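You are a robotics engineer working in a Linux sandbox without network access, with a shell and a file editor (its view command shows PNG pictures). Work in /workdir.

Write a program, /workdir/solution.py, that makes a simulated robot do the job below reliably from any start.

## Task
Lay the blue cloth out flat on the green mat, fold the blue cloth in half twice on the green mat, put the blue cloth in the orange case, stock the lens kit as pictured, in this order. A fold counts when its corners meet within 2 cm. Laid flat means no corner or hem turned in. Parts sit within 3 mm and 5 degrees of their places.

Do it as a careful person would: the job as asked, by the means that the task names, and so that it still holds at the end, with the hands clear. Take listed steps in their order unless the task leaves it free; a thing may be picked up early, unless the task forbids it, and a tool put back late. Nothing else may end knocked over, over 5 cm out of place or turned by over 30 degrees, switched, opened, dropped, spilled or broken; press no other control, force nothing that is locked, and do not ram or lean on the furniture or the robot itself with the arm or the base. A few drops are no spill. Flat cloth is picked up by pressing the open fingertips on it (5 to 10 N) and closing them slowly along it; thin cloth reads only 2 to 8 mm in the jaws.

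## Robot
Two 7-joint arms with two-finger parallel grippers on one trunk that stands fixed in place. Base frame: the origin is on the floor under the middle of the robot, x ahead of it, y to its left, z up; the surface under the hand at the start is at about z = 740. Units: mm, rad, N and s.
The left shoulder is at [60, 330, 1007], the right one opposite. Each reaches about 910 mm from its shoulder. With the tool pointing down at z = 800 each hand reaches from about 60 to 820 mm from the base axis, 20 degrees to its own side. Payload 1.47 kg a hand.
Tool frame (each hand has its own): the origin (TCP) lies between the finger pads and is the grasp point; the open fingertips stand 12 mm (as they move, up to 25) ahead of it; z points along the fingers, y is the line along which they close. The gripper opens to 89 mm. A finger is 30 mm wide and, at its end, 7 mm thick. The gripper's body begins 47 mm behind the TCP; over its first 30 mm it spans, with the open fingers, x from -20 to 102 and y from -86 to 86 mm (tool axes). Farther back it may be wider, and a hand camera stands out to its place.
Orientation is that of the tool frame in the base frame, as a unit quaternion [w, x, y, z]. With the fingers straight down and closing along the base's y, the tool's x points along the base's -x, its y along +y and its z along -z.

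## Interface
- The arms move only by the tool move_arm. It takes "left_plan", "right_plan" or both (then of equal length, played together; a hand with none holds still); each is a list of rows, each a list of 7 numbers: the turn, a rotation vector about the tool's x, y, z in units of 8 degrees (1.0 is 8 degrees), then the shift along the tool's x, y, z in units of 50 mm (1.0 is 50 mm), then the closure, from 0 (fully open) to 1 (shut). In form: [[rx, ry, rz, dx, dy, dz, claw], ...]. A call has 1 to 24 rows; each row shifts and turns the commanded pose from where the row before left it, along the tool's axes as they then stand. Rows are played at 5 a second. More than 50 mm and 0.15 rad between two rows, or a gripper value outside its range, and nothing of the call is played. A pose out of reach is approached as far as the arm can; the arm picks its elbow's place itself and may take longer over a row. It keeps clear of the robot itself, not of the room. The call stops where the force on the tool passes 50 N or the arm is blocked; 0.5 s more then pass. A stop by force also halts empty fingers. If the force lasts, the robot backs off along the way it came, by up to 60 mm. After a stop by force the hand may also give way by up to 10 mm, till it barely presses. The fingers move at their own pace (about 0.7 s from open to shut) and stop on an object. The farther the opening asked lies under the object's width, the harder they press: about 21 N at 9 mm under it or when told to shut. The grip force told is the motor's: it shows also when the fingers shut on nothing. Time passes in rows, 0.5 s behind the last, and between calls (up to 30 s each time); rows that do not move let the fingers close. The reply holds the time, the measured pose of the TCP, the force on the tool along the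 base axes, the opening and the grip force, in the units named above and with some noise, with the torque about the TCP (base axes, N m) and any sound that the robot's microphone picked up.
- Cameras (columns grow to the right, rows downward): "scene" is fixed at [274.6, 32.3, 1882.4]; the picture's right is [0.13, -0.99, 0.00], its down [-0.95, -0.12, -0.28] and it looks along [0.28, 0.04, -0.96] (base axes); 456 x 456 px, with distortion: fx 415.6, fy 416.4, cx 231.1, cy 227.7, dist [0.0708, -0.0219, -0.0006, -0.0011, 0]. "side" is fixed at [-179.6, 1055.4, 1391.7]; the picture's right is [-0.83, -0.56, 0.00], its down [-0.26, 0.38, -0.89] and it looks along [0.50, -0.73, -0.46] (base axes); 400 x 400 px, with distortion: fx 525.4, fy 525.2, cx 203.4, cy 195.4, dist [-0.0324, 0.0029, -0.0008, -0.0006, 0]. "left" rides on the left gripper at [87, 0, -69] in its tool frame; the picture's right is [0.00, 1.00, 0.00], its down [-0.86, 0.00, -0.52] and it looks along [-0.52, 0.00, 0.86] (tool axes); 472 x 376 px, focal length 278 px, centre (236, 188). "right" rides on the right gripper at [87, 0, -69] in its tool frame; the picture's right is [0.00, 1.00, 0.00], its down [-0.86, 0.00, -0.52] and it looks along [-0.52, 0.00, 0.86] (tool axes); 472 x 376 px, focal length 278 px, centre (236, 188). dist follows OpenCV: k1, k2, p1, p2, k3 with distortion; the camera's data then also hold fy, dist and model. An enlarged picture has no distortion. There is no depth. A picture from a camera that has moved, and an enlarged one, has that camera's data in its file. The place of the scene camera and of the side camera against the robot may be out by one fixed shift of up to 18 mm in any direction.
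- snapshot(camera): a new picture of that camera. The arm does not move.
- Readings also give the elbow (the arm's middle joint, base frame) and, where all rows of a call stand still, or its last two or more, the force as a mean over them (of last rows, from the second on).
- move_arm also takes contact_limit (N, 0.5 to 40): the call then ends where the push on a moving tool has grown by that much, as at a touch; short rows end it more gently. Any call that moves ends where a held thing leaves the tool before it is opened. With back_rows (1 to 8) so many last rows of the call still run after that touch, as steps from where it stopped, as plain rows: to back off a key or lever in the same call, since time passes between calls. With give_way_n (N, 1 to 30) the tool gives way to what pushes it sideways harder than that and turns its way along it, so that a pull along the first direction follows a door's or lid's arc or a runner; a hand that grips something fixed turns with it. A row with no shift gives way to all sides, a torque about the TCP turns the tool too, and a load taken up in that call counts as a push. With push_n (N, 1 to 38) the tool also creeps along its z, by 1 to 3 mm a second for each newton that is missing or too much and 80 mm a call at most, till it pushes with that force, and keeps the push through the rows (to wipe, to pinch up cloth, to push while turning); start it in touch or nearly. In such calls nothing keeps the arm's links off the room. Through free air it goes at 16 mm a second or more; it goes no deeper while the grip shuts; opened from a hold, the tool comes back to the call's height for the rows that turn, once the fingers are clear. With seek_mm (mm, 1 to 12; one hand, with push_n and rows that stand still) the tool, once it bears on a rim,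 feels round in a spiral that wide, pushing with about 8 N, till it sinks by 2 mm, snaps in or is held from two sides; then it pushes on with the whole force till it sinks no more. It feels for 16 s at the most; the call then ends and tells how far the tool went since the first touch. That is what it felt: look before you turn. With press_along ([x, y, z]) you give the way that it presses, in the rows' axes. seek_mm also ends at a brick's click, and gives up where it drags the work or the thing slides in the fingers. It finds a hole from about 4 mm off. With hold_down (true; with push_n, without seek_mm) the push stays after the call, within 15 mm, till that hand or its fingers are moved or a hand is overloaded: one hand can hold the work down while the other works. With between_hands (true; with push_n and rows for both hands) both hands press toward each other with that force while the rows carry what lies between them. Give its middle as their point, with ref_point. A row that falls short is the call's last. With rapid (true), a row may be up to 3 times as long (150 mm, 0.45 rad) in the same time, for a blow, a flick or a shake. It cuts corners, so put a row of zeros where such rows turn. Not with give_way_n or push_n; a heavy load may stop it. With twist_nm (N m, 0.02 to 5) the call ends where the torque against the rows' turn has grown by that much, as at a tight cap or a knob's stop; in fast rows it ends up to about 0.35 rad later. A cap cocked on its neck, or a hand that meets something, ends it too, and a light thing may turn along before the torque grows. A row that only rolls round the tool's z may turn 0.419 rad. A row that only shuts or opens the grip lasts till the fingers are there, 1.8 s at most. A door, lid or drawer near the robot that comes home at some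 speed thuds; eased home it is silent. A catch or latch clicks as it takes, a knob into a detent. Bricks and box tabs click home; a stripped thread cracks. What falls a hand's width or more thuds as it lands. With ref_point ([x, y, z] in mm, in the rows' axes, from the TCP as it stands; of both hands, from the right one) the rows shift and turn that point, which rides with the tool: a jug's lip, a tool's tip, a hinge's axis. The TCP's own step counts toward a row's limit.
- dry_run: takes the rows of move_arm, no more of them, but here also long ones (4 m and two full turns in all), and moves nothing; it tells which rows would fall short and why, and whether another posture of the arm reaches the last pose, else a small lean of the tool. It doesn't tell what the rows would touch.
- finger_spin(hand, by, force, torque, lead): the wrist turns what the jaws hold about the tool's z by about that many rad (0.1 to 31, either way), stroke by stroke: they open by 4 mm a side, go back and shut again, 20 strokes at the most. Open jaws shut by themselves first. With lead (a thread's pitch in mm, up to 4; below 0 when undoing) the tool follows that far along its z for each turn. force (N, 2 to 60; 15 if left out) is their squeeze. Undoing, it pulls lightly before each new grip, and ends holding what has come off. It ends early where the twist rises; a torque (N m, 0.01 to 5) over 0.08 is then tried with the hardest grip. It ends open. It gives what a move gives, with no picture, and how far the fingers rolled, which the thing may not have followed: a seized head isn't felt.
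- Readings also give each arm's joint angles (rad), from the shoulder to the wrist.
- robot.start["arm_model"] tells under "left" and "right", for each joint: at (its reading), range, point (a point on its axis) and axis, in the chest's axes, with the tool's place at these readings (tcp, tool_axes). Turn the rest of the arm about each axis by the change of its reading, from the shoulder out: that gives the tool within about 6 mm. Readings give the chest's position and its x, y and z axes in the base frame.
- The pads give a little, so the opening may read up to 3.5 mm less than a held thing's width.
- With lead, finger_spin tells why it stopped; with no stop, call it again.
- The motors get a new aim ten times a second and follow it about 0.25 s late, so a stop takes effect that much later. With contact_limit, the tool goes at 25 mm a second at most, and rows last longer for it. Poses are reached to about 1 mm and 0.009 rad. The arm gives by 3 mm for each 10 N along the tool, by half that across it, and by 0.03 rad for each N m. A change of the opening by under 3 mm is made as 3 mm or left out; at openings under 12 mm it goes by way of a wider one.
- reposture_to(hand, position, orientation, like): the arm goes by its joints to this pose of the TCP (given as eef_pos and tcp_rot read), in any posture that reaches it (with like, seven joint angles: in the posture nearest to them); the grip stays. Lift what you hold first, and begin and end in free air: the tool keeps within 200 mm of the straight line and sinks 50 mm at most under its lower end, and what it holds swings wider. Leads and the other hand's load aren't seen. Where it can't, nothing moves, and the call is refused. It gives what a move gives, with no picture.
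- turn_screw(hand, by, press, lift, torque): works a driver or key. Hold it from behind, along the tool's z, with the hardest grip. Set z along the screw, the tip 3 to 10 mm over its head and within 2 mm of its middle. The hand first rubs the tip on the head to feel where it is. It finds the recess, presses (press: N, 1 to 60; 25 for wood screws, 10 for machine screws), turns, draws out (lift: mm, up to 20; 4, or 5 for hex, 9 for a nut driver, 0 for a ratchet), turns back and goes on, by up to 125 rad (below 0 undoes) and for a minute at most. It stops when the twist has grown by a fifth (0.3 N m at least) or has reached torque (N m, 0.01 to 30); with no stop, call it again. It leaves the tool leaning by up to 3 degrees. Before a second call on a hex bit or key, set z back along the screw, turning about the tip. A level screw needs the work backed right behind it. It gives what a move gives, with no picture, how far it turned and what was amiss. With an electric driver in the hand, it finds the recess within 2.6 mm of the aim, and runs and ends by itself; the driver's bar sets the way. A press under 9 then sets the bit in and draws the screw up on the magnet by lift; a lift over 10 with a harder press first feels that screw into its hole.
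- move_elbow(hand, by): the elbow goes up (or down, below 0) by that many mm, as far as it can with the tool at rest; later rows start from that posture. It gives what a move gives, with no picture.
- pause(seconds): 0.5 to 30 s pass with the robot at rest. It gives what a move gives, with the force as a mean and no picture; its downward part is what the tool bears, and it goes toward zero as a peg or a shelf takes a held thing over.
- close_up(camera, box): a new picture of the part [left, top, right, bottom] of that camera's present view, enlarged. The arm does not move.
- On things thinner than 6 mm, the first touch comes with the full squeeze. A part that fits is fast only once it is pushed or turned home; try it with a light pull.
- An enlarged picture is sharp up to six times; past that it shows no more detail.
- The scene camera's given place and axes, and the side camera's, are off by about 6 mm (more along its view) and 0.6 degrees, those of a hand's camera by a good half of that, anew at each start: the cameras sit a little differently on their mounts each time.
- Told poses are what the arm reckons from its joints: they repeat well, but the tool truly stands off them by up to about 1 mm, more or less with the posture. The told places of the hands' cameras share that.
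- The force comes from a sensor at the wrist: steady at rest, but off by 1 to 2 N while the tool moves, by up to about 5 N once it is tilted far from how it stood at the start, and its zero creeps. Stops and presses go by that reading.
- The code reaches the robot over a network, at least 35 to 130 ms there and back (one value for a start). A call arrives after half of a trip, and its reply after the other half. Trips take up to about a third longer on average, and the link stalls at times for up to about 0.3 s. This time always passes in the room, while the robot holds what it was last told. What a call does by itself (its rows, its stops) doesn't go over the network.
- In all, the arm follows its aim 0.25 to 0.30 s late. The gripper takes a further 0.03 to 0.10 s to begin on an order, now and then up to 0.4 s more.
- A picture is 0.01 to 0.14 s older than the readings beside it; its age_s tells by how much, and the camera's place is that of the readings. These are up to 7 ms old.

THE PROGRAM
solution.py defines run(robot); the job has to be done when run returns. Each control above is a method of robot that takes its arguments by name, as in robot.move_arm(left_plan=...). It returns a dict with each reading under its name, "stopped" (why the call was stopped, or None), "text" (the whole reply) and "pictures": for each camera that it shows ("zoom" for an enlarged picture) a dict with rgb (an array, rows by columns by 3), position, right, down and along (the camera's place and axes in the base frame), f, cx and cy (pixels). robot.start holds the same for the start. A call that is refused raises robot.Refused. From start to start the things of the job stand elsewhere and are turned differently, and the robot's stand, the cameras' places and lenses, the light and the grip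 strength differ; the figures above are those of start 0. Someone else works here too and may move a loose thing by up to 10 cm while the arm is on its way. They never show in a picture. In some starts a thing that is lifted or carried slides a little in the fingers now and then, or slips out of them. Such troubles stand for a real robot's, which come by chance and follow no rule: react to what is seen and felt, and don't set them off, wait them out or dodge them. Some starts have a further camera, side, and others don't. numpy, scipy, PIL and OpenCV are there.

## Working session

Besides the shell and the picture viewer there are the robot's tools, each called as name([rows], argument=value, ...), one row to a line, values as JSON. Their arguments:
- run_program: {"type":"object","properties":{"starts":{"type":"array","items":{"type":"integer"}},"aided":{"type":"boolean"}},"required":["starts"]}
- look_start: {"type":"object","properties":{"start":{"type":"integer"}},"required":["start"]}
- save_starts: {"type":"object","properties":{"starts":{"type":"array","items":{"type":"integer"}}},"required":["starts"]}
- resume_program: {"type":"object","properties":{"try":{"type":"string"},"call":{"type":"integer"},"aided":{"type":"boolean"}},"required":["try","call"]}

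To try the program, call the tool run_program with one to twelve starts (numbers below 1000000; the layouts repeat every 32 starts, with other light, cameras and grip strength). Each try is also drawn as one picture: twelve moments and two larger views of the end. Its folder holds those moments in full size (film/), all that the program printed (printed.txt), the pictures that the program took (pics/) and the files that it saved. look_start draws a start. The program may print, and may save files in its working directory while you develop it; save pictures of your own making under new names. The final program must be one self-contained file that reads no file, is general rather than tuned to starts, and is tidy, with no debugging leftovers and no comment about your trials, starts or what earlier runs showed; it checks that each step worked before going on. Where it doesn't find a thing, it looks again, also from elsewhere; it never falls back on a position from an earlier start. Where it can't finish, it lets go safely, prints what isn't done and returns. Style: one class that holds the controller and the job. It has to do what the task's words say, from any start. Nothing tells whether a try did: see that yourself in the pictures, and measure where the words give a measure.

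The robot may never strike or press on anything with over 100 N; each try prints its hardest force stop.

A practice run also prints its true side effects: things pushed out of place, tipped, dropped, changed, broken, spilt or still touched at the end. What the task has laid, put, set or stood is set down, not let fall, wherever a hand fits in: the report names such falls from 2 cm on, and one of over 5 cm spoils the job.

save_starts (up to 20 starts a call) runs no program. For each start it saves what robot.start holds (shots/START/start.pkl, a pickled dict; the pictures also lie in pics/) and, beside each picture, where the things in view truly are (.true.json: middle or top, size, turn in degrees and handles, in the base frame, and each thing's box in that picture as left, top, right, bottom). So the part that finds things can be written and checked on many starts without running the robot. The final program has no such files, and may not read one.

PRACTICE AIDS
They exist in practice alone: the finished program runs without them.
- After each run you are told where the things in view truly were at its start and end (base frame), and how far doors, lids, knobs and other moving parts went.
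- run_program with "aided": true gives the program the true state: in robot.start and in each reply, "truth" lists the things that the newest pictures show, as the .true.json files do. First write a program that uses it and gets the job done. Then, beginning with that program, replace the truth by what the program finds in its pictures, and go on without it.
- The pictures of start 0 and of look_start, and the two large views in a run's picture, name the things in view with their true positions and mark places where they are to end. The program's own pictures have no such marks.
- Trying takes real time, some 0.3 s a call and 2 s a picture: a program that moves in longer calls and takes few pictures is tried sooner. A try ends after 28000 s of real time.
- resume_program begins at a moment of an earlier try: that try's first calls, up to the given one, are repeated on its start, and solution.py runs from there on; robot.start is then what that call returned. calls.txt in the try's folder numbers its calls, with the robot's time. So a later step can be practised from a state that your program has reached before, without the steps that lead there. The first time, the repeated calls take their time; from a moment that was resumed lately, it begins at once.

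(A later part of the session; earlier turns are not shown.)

run_program(starts=[220,221,222,223,224,225,226,227,228,229])

```text
start 220: the program ran to its end; ended at 1962 s after 753 calls; force stops 0; side effects: none; picture: runs/112_start220/film.png
truly, at the start (base frame, mm): blue cloth middle [668.0, 263.0, 759.0], its own corners [[644.0, 357.0, 744.0], [619.0, 271.0, 741.0], [624.0, 161.0, 741.0], [740.0, 272.0, 743.0]], 24% lying open; green mat top [725.0, 55.0, 740.0], turned 90.0 degrees; orange case top [713.0, -42.0, 744.0], turned 91.0 degrees; lens kit case middle [714.0, -80.0, 754.0], turned -89.0 degrees; lens fluid bottle middle [602.0, 108.0, 778.0], turned -160.0 degrees; swab tube middle [564.0, -150.0, 781.0], turned -90.0 degrees; tissue pot middle [446.0, -151.0, 763.0], turned -82.0 degrees; pen torch middle [518.0, -207.0, 772.0], turned 63.0 degrees; pocket microscope middle [475.0, -344.0, 764.0], turned 133.0 degrees; guide frame middle [635.0, -670.0, 745.0], turned -94.0 degrees
truly, at the end (base frame, mm): blue cloth middle [698.0, 265.0, 751.0], its own corners [[720.0, 392.0, 744.0], [593.0, 378.0, 741.0], [661.0, 270.0, 761.0], [691.0, 125.0, 768.0]], 31% lying open; green mat top [725.0, 55.0, 740.0], turned 90.0 degrees; orange case top [714.0, -43.0, 744.0], turned 91.0 degrees; lens kit case middle [714.0, -81.0, 754.0], turned -89.0 degrees; lens fluid bottle middle [600.0, -340.0, 778.0], turned 121.0 degrees; swab tube middle [564.0, -150.0, 781.0], turned -90.0 degrees; tissue pot middle [446.0, -151.0, 763.0], turned -82.0 degrees; pen torch middle [518.0, -207.0, 772.0], turned 63.0 degrees; pocket microscope middle [475.0, -344.0, 764.0], turned 133.0 degrees
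th.
  962 s  The cloth covered 25% of its square and was gathered.
  985 s  The cloth covered 59% of its square and was widened.
 1027 s  The cloth covered 60% of its square and was laid.
 1051 s  The cloth covered 81% of its square and was dragged.
 1075 s  The cloth covered 91% of its square and was smoothed.
 1104 s  The cloth covered 93% of its square and was smoothed.
 1107 s  Handling the cloth: the hem is out of the right hand's reach.
 1147 s  The cloth covered 86% of its square and was laid.
 1171 s  The cloth covered 82% of its square and was dragged.
 1204 s  The cloth covered 95% of its square and was smoothed.
 1222 s  The cloth covered 85% of its square and was smoothed.
 1244 s  The cloth covered 94% of its square and was dragged.
 1254 s  Handling the cloth: the hem is out of the right hand's reach.
 1289 s  The cloth covered 93% of its square and was laid.
 1311 s  The cloth covered 86% of its square and was dragged.
 1344 s  The cloth covered 95% of its square and was smoothed.
 1363 s  The cloth covered 90% of its square and was smoothed.
 1385 s  The cloth covered 95% of its square and was smoothed.
 1418 s  The cloth covered 95% of its square and was smoothed.
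 1429 s  Handling the cloth: the left hand did not get to [807. 368. 792.].
 1447 s  Handling the cloth: the left hand did not get to [807. 367. 792.].
 1463 s  Handling the cloth: the left hand did not get to [806. 371. 792.].
 1579 s  The cloth covered 91% of its square and was gathered.
 1621 s  The cloth covered 68% of its square and was laid.
 1646 s  The cloth covered 81% of its square and was dragged.
 1668 s  The cloth covered 92% of its square and was smoothed.
 1690 s  The cloth covered 91% of its square and was smoothed.
 1712 s  The cloth covered 95% of its square and was smoothed.
 1742 s  The cloth covered 93% of its square and was smoothed.
 1760 s  The cloth covered 87% of its square and was smoothed.
 1782 s  The cloth covered 91% of its square and was smoothed.
 1817 s  The cloth covered 91% of its square and was smoothed.
 1824 s  Handling the cloth: the hem is out of the left hand's reach.
 1830 s  Handling the cloth: the hem is out of the right hand's reach.
 1837 s  Handling the cloth: the hem is out of the left hand's reach.
 1951 s  The cloth covered 73% of its square and was gathered.
 1955 s  Stopped because the cloth did not get folded and into the case in time. Not done: laying out, folding and packing the cloth; stocking the lens kit; the last check.

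start 221: the program ran to its end; ended at 1453 s after 639 calls; force stops 1, the hardest at 63 N; side effects: none; picture: runs/112_start221/film.png
truly, at the start (base frame, mm): blue cloth middle [661.0, 196.0, 760.0], its own corners [[634.0, 295.0, 742.0], [607.0, 201.0, 741.0], [625.0, 73.0, 741.0], [735.0, 210.0, 741.0]], 26% lying open; green mat top [725.0, 55.0, 740.0], turned 90.0 degrees; orange case top [708.0, -220.0, 744.0], turned -80.0 degrees; lens kit case middle [701.0, -182.0, 754.0], turned 100.0 degrees; lens fluid bottle middle [529.0, -345.0, 778.0], turned 172.0 degrees; swab tube middle [448.0, -12.0, 781.0], turned -54.0 degrees; tissue pot middle [577.0, 117.0, 763.0], turned 173.0 degrees; pen torch middle [447.0, -296.0, 772.0], turned 118.0 degrees; pocket microscope middle [481.0, -222.0, 764.0], turned -104.0 degrees
truly, at the end (base frame, mm): blue cloth middle [698.0, -221.0, 747.0], its own corners [[620.0, -163.0, 745.0], [621.0, -162.0, 745.0], [621.0, -159.0, 751.0], [629.0, -163.0, 757.0]], 25% lying open; green mat top [725.0, 55.0, 740.0], turned 90.0 degrees; orange case top [708.0, -220.0, 744.0], turned -80.0 degrees; lens kit case middle [701.0, -182.0, 754.0], turned 100.0 degrees; lens fluid bottle middle [611.0, -97.0, 782.0], turned -177.0 degrees; swab tube middle [651.0, -91.0, 785.0], turned -84.0 degrees; tissue pot middle [690.0, -83.0, 767.0], turned 141.0 degrees; pen torch middle [730.0, -77.0, 776.0], turned 123.0 degrees; pocket microscope middle [760.0, -72.0, 768.0], turned -109.0 degrees
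  240 s  The cloth covered 24% of its square and was gathered.
  262 s  Handling the cloth: the left hand did not get to [542. 300. 897.].
  287 s  The cloth covered 53% of its square and was widened.
  326 s  The cloth covered 54% of its square and was laid.
  349 s  The cloth covered 65% of its square and was widened.
  455 s  The cloth covered 43% of its square and was gathered.
  502 s  The cloth covered 84% of its square and was laid.
  527 s  The cloth covered 81% of its square and was dragged.
  568 s  The cloth covered 92% of its square and was laid.
  592 s  The cloth covered 78% of its square and was dragged.
  614 s  The cloth covered 93% of its square and was smoothed.
  634 s  The cloth covered 96% of its square and was smoothed.
  643 s  The cloth lies flat.
  686 s  The cloth lies folded once.
  744 s  The folded cloth's corners show 14 mm apart.
  791 s  The folded cloth's corners show 19 mm apart.
  791 s  The cloth does not lie neatly folded: it is opened again.
  804 s  The cloth covered 23% of its square and was gathered.
  931 s  The cloth covered 28% of its square and was gathered.
  953 s  The cloth covered 73% of its square and was widened.
  992 s  The cloth covered 73% of its square and was laid.
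 1020 s  The cloth covered 82% of its square and was dragged.
 1043 s  The cloth covered 93% of its square and was smoothed.
 1064 s  The cloth covered 91% of its square and was smoothed.
 1091 s  The cloth covered 90% of its square and was smoothed.
 1108 s  The cloth covered 87% of its square and was smoothed.
 1128 s  The cloth covered 91% of its square and was dragged.
 1150 s  The cloth covered 93% of its square and was smoothed.
 1160 s  The cloth lies flat.
 1202 s  The cloth lies folded once.
 1263 s  The folded cloth's corners show 9 mm apart.
 1308 s  The folded cloth's corners show 11 mm apart.
 1308 s  The cloth lies folded in the case.
 1450 s  The cloth lies folded in the case, and the lens kit is stocked.

start 222: the program ran to its end; ended at 1938 s after 789 calls; force stops 0; side effects: none; picture: runs/112_start222/film.png
truly, at the start (base frame, mm): blue cloth middle [599.0, 83.0, 761.0], its own corners [[558.0, 169.0, 745.0], [555.0, 72.0, 741.0], [574.0, -22.0, 741.0], [665.0, 124.0, 740.0]], 23% lying open; green mat top [675.0, -45.0, 740.0], turned 90.0 degrees; orange case top [639.0, -309.0, 744.0], turned 89.0 degrees; lens kit case middle [639.0, -347.0, 754.0], turned -91.0 degrees; lens fluid bottle middle [410.0, -316.0, 778.0], turned 129.0 degrees; swab tube middle [487.0, -248.0, 781.0], turned -72.0 degrees; tissue pot middle [693.0, -106.0, 763.0], turned -128.0 degrees; pen torch middle [446.0, -187.0, 772.0], turned 22.0 degrees; pocket microscope middle [428.0, -489.0, 764.0], turned -113.0 degrees
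truly, at the end (base frame, mm): blue cloth middle [569.0, 130.0, 744.0], its own corners [[433.0, 284.0, 746.0], [629.0, 244.0, 742.0], [655.0, -13.0, 767.0], [442.0, -7.0, 741.0]], 78% lying open; green mat top [675.0, -45.0, 740.0], turned 90.0 degrees; orange case top [640.0, -309.0, 744.0], turned 89.0 degrees; lens kit case middle [639.0, -347.0, 754.0], turned -91.0 degrees; lens fluid bottle middle [410.0, -316.0, 778.0], turned 129.0 degrees; swab tube middle [453.0, -399.0, 781.0], turned -94.0 degrees; tissue pot middle [403.0, -241.0, 763.0], turned -129.0 degrees; pen torch middle [471.0, -339.0, 772.0], turned -10.0 degrees; pocket microscope middle [428.0, -489.0, 764.0], turned -113.0 degrees
agged.
  496 s  The cloth lies flat.
  536 s  The cloth lies folded once.
  592 s  The folded cloth's corners show 9 mm apart.
  637 s  The folded cloth's corners show 17 mm apart.
  637 s  The cloth does not lie neatly folded: it is opened again.
  651 s  The cloth covered 24% of its square and was gathered.
  704 s  The cloth covered 21% of its square and was gathered.
  819 s  The cloth covered 29% of its square and was gathered.
  938 s  The cloth covered 28% of its square and was gathered.
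  980 s  The cloth covered 75% of its square and was laid.
 1003 s  The cloth covered 73% of its square and was dragged.
 1025 s  The cloth covered 92% of its square and was smoothed.
 1045 s  The cloth covered 96% of its square and was smoothed.
 1054 s  The cloth lies flat.
 1095 s  The cloth lies folded once.
 1116 s  Handling the cloth: the fingers did not get both corners flat.
 1126 s  The cloth lies folded once.
 1146 s  Handling the cloth: the fingers did not get both corners flat.
 1156 s  The cloth lies folded once.
 1176 s  Handling the cloth: the fingers did not get both corners flat.
 1289 s  The cloth covered 48% of its square and was gathered.
 1331 s  The cloth covered 75% of its square and was laid.
 1376 s  The cloth covered 73% of its square and was laid.
 1400 s  The cloth covered 79% of its square and was dragged.
 1430 s  The cloth covered 94% of its square and was smoothed.
 1468 s  The cloth covered 76% of its square and was laid.
 1497 s  The cloth covered 79% of its square and was dragged.
 1526 s  The cloth covered 95% of its square and was smoothed.
 1546 s  The cloth covered 82% of its square and was smoothed.
 1568 s  The cloth covered 94% of its square and was smoothed.
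 1601 s  The cloth covered 95% of its square and was smoothed.
 1636 s  The cloth covered 91% of its square and was laid.
 1659 s  The cloth covered 76% of its square and was dragged.
 1682 s  The cloth covered 90% of its square and was smoothed.
 1690 s  The cloth lies flat.
 1733 s  The cloth lies folded once.
 1755 s  Handling the cloth: the fingers did not get both corners flat.
 1764 s  The cloth lies folded once.
 1826 s  The folded cloth's corners show 19 mm apart.
 1826 s  The cloth does not lie neatly folded: it is opened again.
 1928 s  The cloth covered 25% of its square and was gathered.
 1931 s  Stopped because the cloth did not get folded and into the case in time. Not done: laying out, folding and packing the cloth; stocking the lens kit; the last check.

start 223: the program ran to its end; ended at 1670 s after 664 calls; force stops 0; side effects: none; picture: runs/112_start223/film.png
truly, at the start (base frame, mm): blue cloth middle [684.0, 369.0, 757.0], its own corners [[659.0, 463.0, 741.0], [616.0, 379.0, 741.0], [622.0, 276.0, 741.0], [772.0, 348.0, 741.0]], 30% lying open; green mat top [675.0, 155.0, 740.0], turned 90.0 degrees; orange case top [643.0, -14.0, 744.0], turned 85.0 degrees; lens kit case middle [639.0, -53.0, 754.0], turned -95.0 degrees; lens fluid bottle middle [468.0, -31.0, 778.0], turned -93.0 degrees; swab tube middle [431.0, -144.0, 781.0], turned 143.0 degrees; tissue pot middle [460.0, 159.0, 763.0], turned 14.0 degrees; pen torch middle [545.0, -286.0, 772.0], turned -119.0 degrees; pocket microscope middle [591.0, -294.0, 764.0], turned -14.0 degrees
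truly, at the end (base frame, mm): blue cloth middle [510.0, 323.0, 751.0], its own corners [[642.0, 430.0, 744.0], [391.0, 465.0, 741.0], [401.0, 210.0, 745.0], [622.0, 188.0, 752.0]], 70% lying open; green mat top [675.0, 155.0, 740.0], turned 90.0 degrees; orange case top [643.0, -14.0, 744.0], turned 85.0 degrees; lens kit case middle [639.0, -53.0, 754.0], turned -95.0 degrees; lens fluid bottle middle [471.0, -33.0, 778.0], turned -99.0 degrees; swab tube middle [431.0, -144.0, 781.0], turned 143.0 degrees; tissue pot middle [441.0, -248.0, 763.0], turned -24.0 degrees; pen torch middle [545.0, -286.0, 772.0], turned -119.0 degrees; pocket microscope middle [591.0, -294.0, 764.0], turned -14.0 degrees; guide frame middle [585.0, -570.0, 745.0], turned -94.0 degrees
thed.
  377 s  The cloth covered 89% of its square and was smoothed.
  399 s  The cloth covered 94% of its square and was smoothed.
  407 s  The cloth lies flat.
  448 s  The cloth lies folded once.
  478 s  Handling the cloth: the left hand does not hold the cloth.
  489 s  The cloth lies folded once.
  518 s  Handling the cloth: the left hand does not hold the cloth.
  530 s  The cloth lies folded once.
  559 s  Handling the cloth: the left hand does not hold the cloth.
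  683 s  The cloth covered 47% of its square and was gathered.
  705 s  The cloth covered 54% of its square and was widened.
  744 s  The cloth covered 55% of its square and was laid.
  754 s  Handling the cloth: the hem is out of the right hand's reach.
  756 s  Handling the cloth: the hem is out of the right hand's reach.
  758 s  Handling the cloth: the hem is out of the right hand's reach.
  864 s  The cloth covered 67% of its square and was gathered.
  900 s  The cloth covered 76% of its square and was laid.
  928 s  The cloth covered 75% of its square and was dragged.
  974 s  The cloth covered 75% of its square and was laid.
  997 s  The cloth covered 84% of its square and was dragged.
 1030 s  The cloth covered 94% of its square and was smoothed.
 1048 s  The cloth covered 87% of its square and was smoothed.
 1070 s  The cloth covered 93% of its square and was smoothed.
 1093 s  The cloth covered 94% of its square and was smoothed.
 1102 s  The cloth lies flat.
 1150 s  The cloth lies folded once.
 1154 s  Handling the cloth: the cloth does not lie where it did.
 1158 s  The cloth lies folded once.
 1162 s  Handling the cloth: the cloth does not lie where it did.
 1165 s  The cloth lies folded once.
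 1169 s  Handling the cloth: the cloth does not lie where it did.
 1239 s  The cloth covered 46% of its square and was gathered.
 1320 s  The cloth covered 39% of its square and was gathered.
 1389 s  The cloth covered 43% of its square and was gathered.
 1505 s  The cloth covered 41% of its square and was gathered.
 1529 s  The cloth covered 52% of its square and was widened.
 1570 s  The cloth covered 59% of its square and was laid.
 1617 s  The cloth covered 71% of its square and was laid.
 1642 s  The cloth covered 77% of its square and was dragged.
 1664 s  The cloth covered 93% of its square and was smoothed.
 1664 s  Stopped because the cloth did not get folded and into the case in time. Not done: laying out, folding and packing the cloth; stocking the lens kit; the last check.

start 224: the program ran to its end; ended at 703 s after 327 calls; force stops 0; side effects: none; picture: runs/112_start224/film.png
truly, at the start (base frame, mm): blue cloth middle [641.0, 220.0, 762.0], its own corners [[654.0, 308.0, 742.0], [592.0, 232.0, 741.0], [580.0, 141.0, 741.0], [684.0, 220.0, 741.0]], 19% lying open; green mat top [675.0, 55.0, 740.0], turned 90.0 degrees; orange case top [632.0, -132.0, 744.0], turned 87.0 degrees; lens kit case middle [629.0, -170.0, 754.0], turned -93.0 degrees; lens fluid bottle middle [407.0, -216.0, 778.0], turned -12.0 degrees; swab tube middle [437.0, -364.0, 781.0], turned 64.0 degrees; tissue pot middle [460.0, -150.0, 763.0], turned -72.0 degrees; pen torch middle [444.0, -263.0, 772.0], turned -169.0 degrees; pocket microscope middle [521.0, -369.0, 764.0], turned -96.0 degrees
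truly, at the end (base frame, mm): blue cloth middle [629.0, -131.0, 749.0], its own corners [[561.0, -55.0, 745.0], [564.0, -52.0, 746.0], [572.0, -56.0, 747.0], [576.0, -60.0, 749.0]], 25% lying open; green mat top [675.0, 55.0, 740.0], turned 90.0 degrees; orange case top [632.0, -132.0, 744.0], turned 87.0 degrees; lens kit case middle [629.0, -170.0, 754.0], turned -93.0 degrees; lens fluid bottle middle [697.0, -271.0, 782.0], turned -3.0 degrees; swab tube middle [658.0, -270.0, 785.0], turned 66.0 degrees; tissue pot middle [615.0, -267.0, 767.0], turned -100.0 degrees; pen torch middle [577.0, -265.0, 776.0], turned 178.0 degrees; pocket microscope middle [547.0, -264.0, 768.0], turned -95.0 degrees
  140 s  The cloth covered 18% of its square and was gathered.
  262 s  The cloth covered 50% of its square and was gathered.
  285 s  The cloth covered 57% of its square and was widened.
  326 s  The cloth covered 59% of its square and was laid.
  350 s  The cloth covered 85% of its square and was dragged.
  373 s  The cloth covered 96% of its square and was smoothed.
  380 s  The cloth lies flat.
  423 s  The cloth lies folded once.
  480 s  The folded cloth's corners show 10 mm apart.
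  499 s  Handling the cloth: the fingers did not get all the layers.
  518 s  The folded cloth's corners show 10 mm apart.
  564 s  The folded cloth's corners show 16 mm apart.
  564 s  The cloth lies folded in the case.
  700 s  The cloth lies folded in the case, and the lens kit is stocked.

start 225: the program ran to its end; ended at 1441 s after 610 calls; force stops 0; side effects: none; picture: runs/112_start225/film.png
truly, at the start (base frame, mm): blue cloth middle [667.0, 159.0, 758.0], its own corners [[616.0, 245.0, 743.0], [616.0, 148.0, 741.0], [625.0, 71.0, 741.0], [737.0, 159.0, 741.0]], 23% lying open; green mat top [725.0, 55.0, 740.0], turned 90.0 degrees; orange case top [689.0, -176.0, 744.0], turned 11.0 degrees; lens kit case middle [652.0, -183.0, 754.0], turned -169.0 degrees; lens fluid bottle middle [456.0, -77.0, 778.0], turned 133.0 degrees; swab tube middle [435.0, -222.0, 781.0], turned -139.0 degrees; tissue pot middle [466.0, -377.0, 763.0], turned -12.0 degrees; pen torch middle [570.0, -372.0, 772.0], turned -39.0 degrees; pocket microscope middle [450.0, -284.0, 764.0], turned 52.0 degrees
truly, at the end (base frame, mm): blue cloth middle [685.0, -175.0, 747.0], its own corners [[616.0, -105.0, 745.0], [614.0, -111.0, 745.0], [610.0, -114.0, 751.0], [606.0, -113.0, 745.0]], 26% lying open; green mat top [725.0, 55.0, 740.0], turned 90.0 degrees; orange case top [690.0, -176.0, 744.0], turned 11.0 degrees; lens kit case middle [652.0, -183.0, 754.0], turned -169.0 degrees; lens fluid bottle middle [570.0, -273.0, 782.0], turned 51.0 degrees; swab tube middle [562.0, -235.0, 785.0], turned -95.0 degrees; tissue pot middle [554.0, -194.0, 767.0], turned 95.0 degrees; pen torch middle [547.0, -157.0, 776.0], turned 67.0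 degrees; pocket microscope middle [541.0, -126.0, 768.0], turned 146.0 degrees
  199 s  The cloth covered 21% of its square and was gathered.
  222 s  The cloth covered 61% of its square and was widened.
  259 s  The cloth covered 66% of its square and was laid.
  283 s  The cloth covered 78% of its square and was dragged.
  314 s  The cloth covered 94% of its square and was smoothed.
  333 s  The cloth covered 83% of its square and was dragged.
  381 s  The cloth covered 87% of its square and was laid.
  406 s  The cloth covered 84% of its square and was dragged.
  428 s  The cloth covered 93% of its square and was smoothed.
  450 s  The cloth covered 89% of its square and was smoothed.
  472 s  The cloth covered 94% of its square and was smoothed.
  481 s  The cloth lies flat.
  527 s  The cloth lies folded once.
  549 s  Handling the cloth: the fingers did not get both corners flat.
  558 s  The cloth lies folded once.
  579 s  Handling the cloth: the fingers did not get both corners flat.
  589 s  The cloth lies folded once.
  609 s  Handling the cloth: the fingers did not get both corners flat.
  723 s  The cloth covered 49% of its square and was gathered.
  769 s  The cloth covered 47% of its square and was gathered.
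  884 s  The cloth covered 26% of its square and was gathered.
  998 s  The cloth covered 34% of its square and was gathered.
 1023 s  The cloth covered 59% of its square and was widened.
 1060 s  The cloth covered 61% of its square and was laid.
 1084 s  The cloth covered 73% of its square and was dragged.
 1104 s  The cloth covered 89% of its square and was smoothed.
 1125 s  The cloth covered 93% of its square and was smoothed.
 1133 s  The cloth lies flat.
 1179 s  The cloth lies folded once.
 1239 s  The folded cloth's corners show 11 mm apart.
 1284 s  The folded cloth's corners show 13 mm apart.
 1284 s  The cloth lies folded in the case.
 1438 s  The cloth lies folded in the case, and the lens kit is stocked.

start 226: the program ran to its end; ended at 1952 s after 751 calls; force stops 0; side effects: none; picture: runs/112_start226/film.png
truly, at the start (base frame, mm): blue cloth middle [650.0, 222.0, 756.0], its own corners [[658.0, 323.0, 746.0], [609.0, 248.0, 745.0], [552.0, 143.0, 741.0], [714.0, 196.0, 741.0]], 26% lying open; green mat top [725.0, 55.0, 740.0], turned 90.0 degrees; orange case top [708.0, -130.0, 744.0], turned 85.0 degrees; lens kit case middle [705.0, -169.0, 754.0], turned -95.0 degrees; lens fluid bottle middle [546.0, -146.0, 778.0], turned -130.0 degrees; swab tube middle [529.0, -282.0, 781.0], turned -174.0 degrees; tissue pot middle [451.0, -170.0, 763.0], turned -98.0 degrees; pen torch middle [557.0, 79.0, 772.0], turned 45.0 degrees; pocket microscope middle [477.0, 42.0, 764.0], turned -80.0 degrees; guide frame middle [635.0, -670.0, 745.0], turned -94.0 degrees
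truly, at the end (base frame, mm): blue cloth middle [690.0, 194.0, 749.0], its own corners [[563.0, 318.0, 742.0], [697.0, 284.0, 748.0], [751.0, 37.0, 747.0], [683.0, 236.0, 742.0]], 32% lying open; green mat top [725.0, 55.0, 740.0], turned 90.0 degrees; orange case top [708.0, -131.0, 744.0], turned 85.0 degrees; lens kit case middle [705.0, -169.0, 754.0], turned -95.0 degrees; lens fluid bottle middle [546.0, -146.0, 778.0], turned -130.0 degrees; swab tube middle [529.0, -282.0, 781.0], turned -174.0 degrees; tissue pot middle [451.0, -170.0, 763.0], turned -98.0 degrees; pen torch middle [562.0, -368.0, 772.0], turned 2.0 degrees; pocket microscope middle [481.0, -358.0, 764.0], turned -126.0 degrees
es flat.
  620 s  The cloth lies folded once.
  669 s  The cloth does not lie neatly folded: it is opened again.
  774 s  The cloth covered 26% of its square and was gathered.
  819 s  The cloth covered 76% of its square and was laid.
  847 s  The cloth covered 84% of its square and was dragged.
  877 s  The cloth covered 95% of its square and was smoothed.
  896 s  The cloth covered 89% of its square and was smoothed.
  918 s  The cloth covered 96% of its square and was smoothed.
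  954 s  The cloth covered 96% of its square and was smoothed.
  959 s  Handling the cloth: the hem is out of the right hand's reach.
  994 s  The cloth covered 90% of its square and was laid.
 1017 s  The cloth covered 86% of its square and was dragged.
 1054 s  The cloth covered 96% of its square and was smoothed.
 1071 s  The cloth covered 88% of its square and was smoothed.
 1093 s  The cloth covered 95% of its square and was smoothed.
 1127 s  The cloth covered 95% of its square and was smoothed.
 1137 s  Handling the cloth: the left hand did not get to [787. 359. 793.].
 1153 s  Handling the cloth: the left hand did not get to [787. 358. 793.].
 1171 s  Handling the cloth: the left hand did not get to [786. 358. 793.].
 1287 s  The cloth covered 90% of its square and was gathered.
 1309 s  The cloth covered 51% of its square and was widened.
 1422 s  The cloth covered 54% of its square and was gathered.
 1442 s  The cloth covered 59% of its square and was widened.
 1478 s  The cloth covered 62% of its square and was laid.
 1501 s  The cloth covered 73% of its square and was widened.
 1523 s  The cloth covered 73% of its square and was dragged.
 1568 s  The cloth covered 78% of its square and was laid.
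 1593 s  The cloth covered 74% of its square and was dragged.
 1629 s  The cloth covered 83% of its square and was laid.
 1654 s  The cloth covered 72% of its square and was widened.
 1677 s  The cloth covered 74% of its square and was dragged.
 1700 s  The cloth covered 82% of its square and was smoothed.
 1746 s  The cloth covered 76% of its square and was laid.
 1770 s  The cloth covered 74% of its square and was dragged.
 1790 s  The cloth covered 80% of its square and was smoothed.
 1827 s  The cloth covered 74% of its square and was laid.
 1943 s  The cloth covered 71% of its square and was gathered.
 1946 s  Stopped because the cloth did not get folded and into the case in time. Not done: laying out, folding and packing the cloth; stocking the lens kit; the last check.

start 227: the program ran to its end; ended at 806 s after 398 calls; force stops 0; side effects: none; picture: runs/112_start227/film.png
truly, at the start (base frame, mm): blue cloth middle [603.0, 183.0, 760.0], its own corners [[572.0, 281.0, 741.0], [543.0, 202.0, 748.0], [561.0, 60.0, 741.0], [706.0, 171.0, 741.0]], 28% lying open; green mat top [675.0, 5.0, 740.0], turned 90.0 degrees; orange case top [629.0, -233.0, 744.0], turned -76.0 degrees; lens kit case middle [620.0, -196.0, 754.0], turned 104.0 degrees; lens fluid bottle middle [422.0, -195.0, 778.0], turned -108.0 degrees; swab tube middle [456.0, -56.0, 781.0], turned 177.0 degrees; tissue pot middle [485.0, -434.0, 763.0], turned 15.0 degrees; pen torch middle [434.0, -254.0, 772.0], turned -166.0 degrees; pocket microscope middle [389.0, -382.0, 764.0], turned 64.0 degrees
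truly, at the end (base frame, mm): blue cloth middle [628.0, -236.0, 748.0], its own corners [[549.0, -180.0, 745.0], [548.0, -176.0, 750.0], [548.0, -184.0, 750.0], [551.0, -183.0, 750.0]], 25% lying open; green mat top [675.0, 5.0, 740.0], turned 90.0 degrees; orange case top [629.0, -233.0, 744.0], turned -76.0 degrees; lens kit case middle [620.0, -196.0, 754.0], turned 104.0 degrees; lens fluid bottle middle [526.0, -118.0, 782.0], turned 132.0 degrees; swab tube middle [564.0, -108.0, 785.0], turned -165.0 degrees; tissue pot middle [604.0, -99.0, 767.0], turned 41.0 degrees; pen torch middle [642.0, -90.0, 776.0], turned -163.0 degrees; pocket microscope middle [672.0, -83.0, 768.0], turned 86.0 degrees
  202 s  The cloth covered 26% of its square and was gathered.
  239 s  The cloth covered 39% of its square and was gathered.
  353 s  The cloth covered 22% of its square and was gathered.
  377 s  The cloth covered 81% of its square and was smoothed.
  418 s  The cloth covered 77% of its square and was laid.
  442 s  The cloth covered 77% of its square and was dragged.
  463 s  The cloth covered 95% of its square and was smoothed.
  472 s  The cloth lies flat.
  513 s  The cloth lies folded once.
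  572 s  The folded cloth's corners show 9 mm apart.
  592 s  Handling the cloth: the fingers did not get all the layers.
  610 s  The folded cloth's corners show 11 mm apart.
  654 s  The folded cloth's corners show 8 mm apart.
  654 s  The cloth lies folded in the case.
  668 s  Stocking the kit: stopped in row 5 (right hand): the held thing left the tool; the commanded pose is now the measured one.
  804 s  The cloth lies folded in the case, and the lens kit is stocked.

start 228: the program ran to its end; ended at 1428 s after 645 calls; force stops 0; side effects: none; picture: runs/112_start228/film.png
truly, at the start (base frame, mm): blue cloth middle [691.0, 106.0, 760.0], its own corners [[667.0, 211.0, 745.0], [649.0, 127.0, 741.0], [657.0, 1.0, 741.0], [754.0, 132.0, 741.0]], 22% lying open; green mat top [725.0, 5.0, 740.0], turned 90.0 degrees; orange case top [677.0, -203.0, 744.0], turned 83.0 degrees; lens kit case middle [673.0, -241.0, 754.0], turned -97.0 degrees; lens fluid bottle middle [636.0, -12.0, 778.0], turned -131.0 degrees; swab tube middle [482.0, -136.0, 781.0], turned 146.0 degrees; tissue pot middle [485.0, -227.0, 763.0], turned -95.0 degrees; pen torch middle [436.0, -50.0, 772.0], turned -126.0 degrees; pocket microscope middle [591.0, -435.0, 764.0], turned -172.0 degrees
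truly, at the end (base frame, mm): blue cloth middle [673.0, -198.0, 747.0], its own corners [[615.0, -120.0, 757.0], [621.0, -117.0, 745.0], [625.0, -116.0, 745.0], [620.0, -119.0, 755.0]], 26% lying open; green mat top [725.0, 5.0, 740.0], turned 90.0 degrees; orange case top [677.0, -203.0, 744.0], turned 83.0 degrees; lens kit case middle [673.0, -241.0, 754.0], turned -97.0 degrees; lens fluid bottle middle [735.0, -347.0, 782.0], turned -163.0 degrees; swab tube middle [694.0, -341.0, 785.0], turned 114.0 degrees; tissue pot middle [653.0, -337.0, 767.0], turned -115.0 degrees; pen torch middle [616.0, -333.0, 776.0], turned -169.0 degrees; pocket microscope middle [585.0, -330.0, 768.0], turned 69.0 degrees
  149 s  Handling the cloth: the left hand does not hold the cloth.
  265 s  The cloth covered 20% of its square and was gathered.
  308 s  The cloth covered 80% of its square and was laid.
  332 s  The cloth covered 83% of its square and was dragged.
  355 s  The cloth covered 86% of its square and was smoothed.
  378 s  The cloth covered 84% of its square and was smoothed.
  422 s  The cloth covered 79% of its square and was laid.
  446 s  The cloth covered 85% of its square and was dragged.
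  467 s  The cloth covered 92% of its square and was smoothed.
  487 s  The cloth covered 95% of its square and was smoothed.
  519 s  The cloth covered 94% of its square and was smoothed.
  538 s  The cloth covered 82% of its square and was smoothed.
  556 s  The cloth covered 92% of its square and was smoothed.
  574 s  The cloth covered 92% of its square and was smoothed.
  595 s  The cloth covered 94% of its square and was smoothed.
  614 s  The cloth covered 96% of its square and was smoothed.
  641 s  The cloth covered 94% of its square and was smoothed.
  672 s  The cloth covered 79% of its square and was laid.
  701 s  The cloth covered 83% of its square and was dragged.
  724 s  The cloth covered 86% of its square and was dragged.
  745 s  The cloth covered 92% of its square and was dragged.
  776 s  The cloth covered 93% of its square and was smoothed.
  794 s  The cloth covered 84% of its square and was dragged.
  817 s  The cloth covered 94% of its square and was smoothed.
  835 s  The cloth covered 94% of its square and was smoothed.
  867 s  The cloth covered 92% of its square and was smoothed.
  888 s  The cloth covered 86% of its square and was smoothed.
  910 s  The cloth covered 93% of its square and was dragged.
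  948 s  The cloth covered 94% of its square and was smoothed.
  956 s  Handling the cloth: the hem is out of the right hand's reach.
  987 s  The cloth covered 88% of its square and was laid.
 1011 s  The cloth covered 76% of its square and was dragged.
 1034 s  The cloth covered 96% of its square and was dragged.
 1057 s  The cloth covered 96% of its square and was smoothed.
 1066 s  The cloth lies flat.
 1106 s  The cloth lies folded once.
 1168 s  The folded cloth's corners show 0 mm apart.
 1210 s  The folded cloth's corners show 6 mm apart.
 1210 s  The cloth lies folded in the case.
 1328 s  Stocking the kit: the pocket microscope is not in the fingers.
 1425 s  The cloth lies folded in the case, and the lens kit is stocked.

start 229: the program ran to its end; ended at 639 s after 335 calls; force stops 0; side effects: none; picture: runs/112_start229/film.png
truly, at the start (base frame, mm): blue cloth middle [560.0, 102.0, 763.0], its own corners [[509.0, 191.0, 744.0], [515.0, 95.0, 740.0], [576.0, -18.0, 741.0], [629.0, 146.0, 740.0]], 26% lying open; green mat top [625.0, 5.0, 740.0], turned 90.0 degrees; orange case top [594.0, -306.0, 744.0], turned 81.0 degrees; lens kit case middle [588.0, -344.0, 754.0], turned -99.0 degrees; lens fluid bottle middle [379.0, -378.0, 778.0], turned -163.0 degrees; swab tube middle [401.0, -202.0, 781.0], turned -69.0 degrees; tissue pot middle [550.0, -80.0, 763.0], turned 4.0 degrees; pen torch middle [362.0, -118.0, 772.0], turned -86.0 degrees; pocket microscope middle [414.0, -442.0, 764.0], turned 95.0 degrees; guide frame middle [535.0, -720.0, 745.0], turned -94.0 degrees
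truly, at the end (base frame, mm): blue cloth middle [589.0, -304.0, 747.0], its own corners [[529.0, -226.0, 750.0], [527.0, -224.0, 745.0], [537.0, -225.0, 746.0], [531.0, -228.0, 745.0]], 26% lying open; green mat top [625.0, 5.0, 740.0], turned 90.0 degrees; orange case top [594.0, -306.0, 744.0], turned 81.0 degrees; lens kit case middle [588.0, -344.0, 754.0], turned -99.0 degrees; lens fluid bottle middle [643.0, -454.0, 782.0], turned -152.0 degrees; swab tube middle [604.0, -448.0, 785.0], turned -157.0 degrees; tissue pot middle [564.0, -439.0, 767.0], turned -32.0 degrees; pen torch middle [526.0, -434.0, 776.0], turned -130.0 degrees; pocket microscope middle [495.0, -429.0, 768.0], turned 104.0 degrees; burnt lens middle [685.0, 640.0, 755.0], turned 90.0 degrees
   94 s  Making room: stopped in row 1 (right hand): the held thing left the tool; the commanded pose is now the measured one.
  266 s  The cloth covered 23% of its square and was gathered.
  302 s  The cloth covered 70% of its square and was laid.
  325 s  The cloth covered 78% of its square and was dragged.
  346 s  The cloth covered 91% of its square and was smoothed.
  354 s  The cloth lies flat.
  399 s  The cloth lies folded once.
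  463 s  The folded cloth's corners show 12 mm apart.
  509 s  The folded cloth's corners show 5 mm apart.
  509 s  The cloth lies folded in the case.
  636 s  The cloth lies folded in the case, and the lens kit is stocked.
```

```bash
cd /workdir && cp final.py solution.py; tail -3 solution.py
```

```text
def run(robot):
    Job(robot).run()
```

```bash
cd /workdir && cmp final.py solution.py && diff solution.py runs/112_start221/solution.py | grep -c '^<'; grep -c "_time\|Practice" solution.py; python3 -c "import ast;ast.parse(open('solution.py').read());print('ok')"; grep -n -i "force\|stop" runs/112_start221/calls.txt | cut -c1-220 | grep -i "63\|passed" | head -5; grep -h "left the tool\|not in the fingers\|does not hold" runs/112_start*/printed.txt | cut -c1-90
```

```text
0
0
ok
  850 s  Handling the cloth: the left hand does not hold the cloth.
   85 s  Making room: stopped in row 5 (right hand): the held thing left the tool; the com
  478 s  Handling the cloth: the left hand does not hold the cloth.
  518 s  Handling the cloth: the left hand does not hold the cloth.
  559 s  Handling the cloth: the left hand does not hold the cloth.
  126 s  Handling the cloth: the left hand does not hold the cloth.
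  668 s  Stocking the kit: stopped in row 5 (right hand): the held thing left the tool; th
  149 s  Handling the cloth: the left hand does not hold the cloth.
 1328 s  Stocking the kit: the pocket microscope is not in the fingers.
   94 s  Making room: stopped in row 1 (right hand): the held thing left the tool; the com
```

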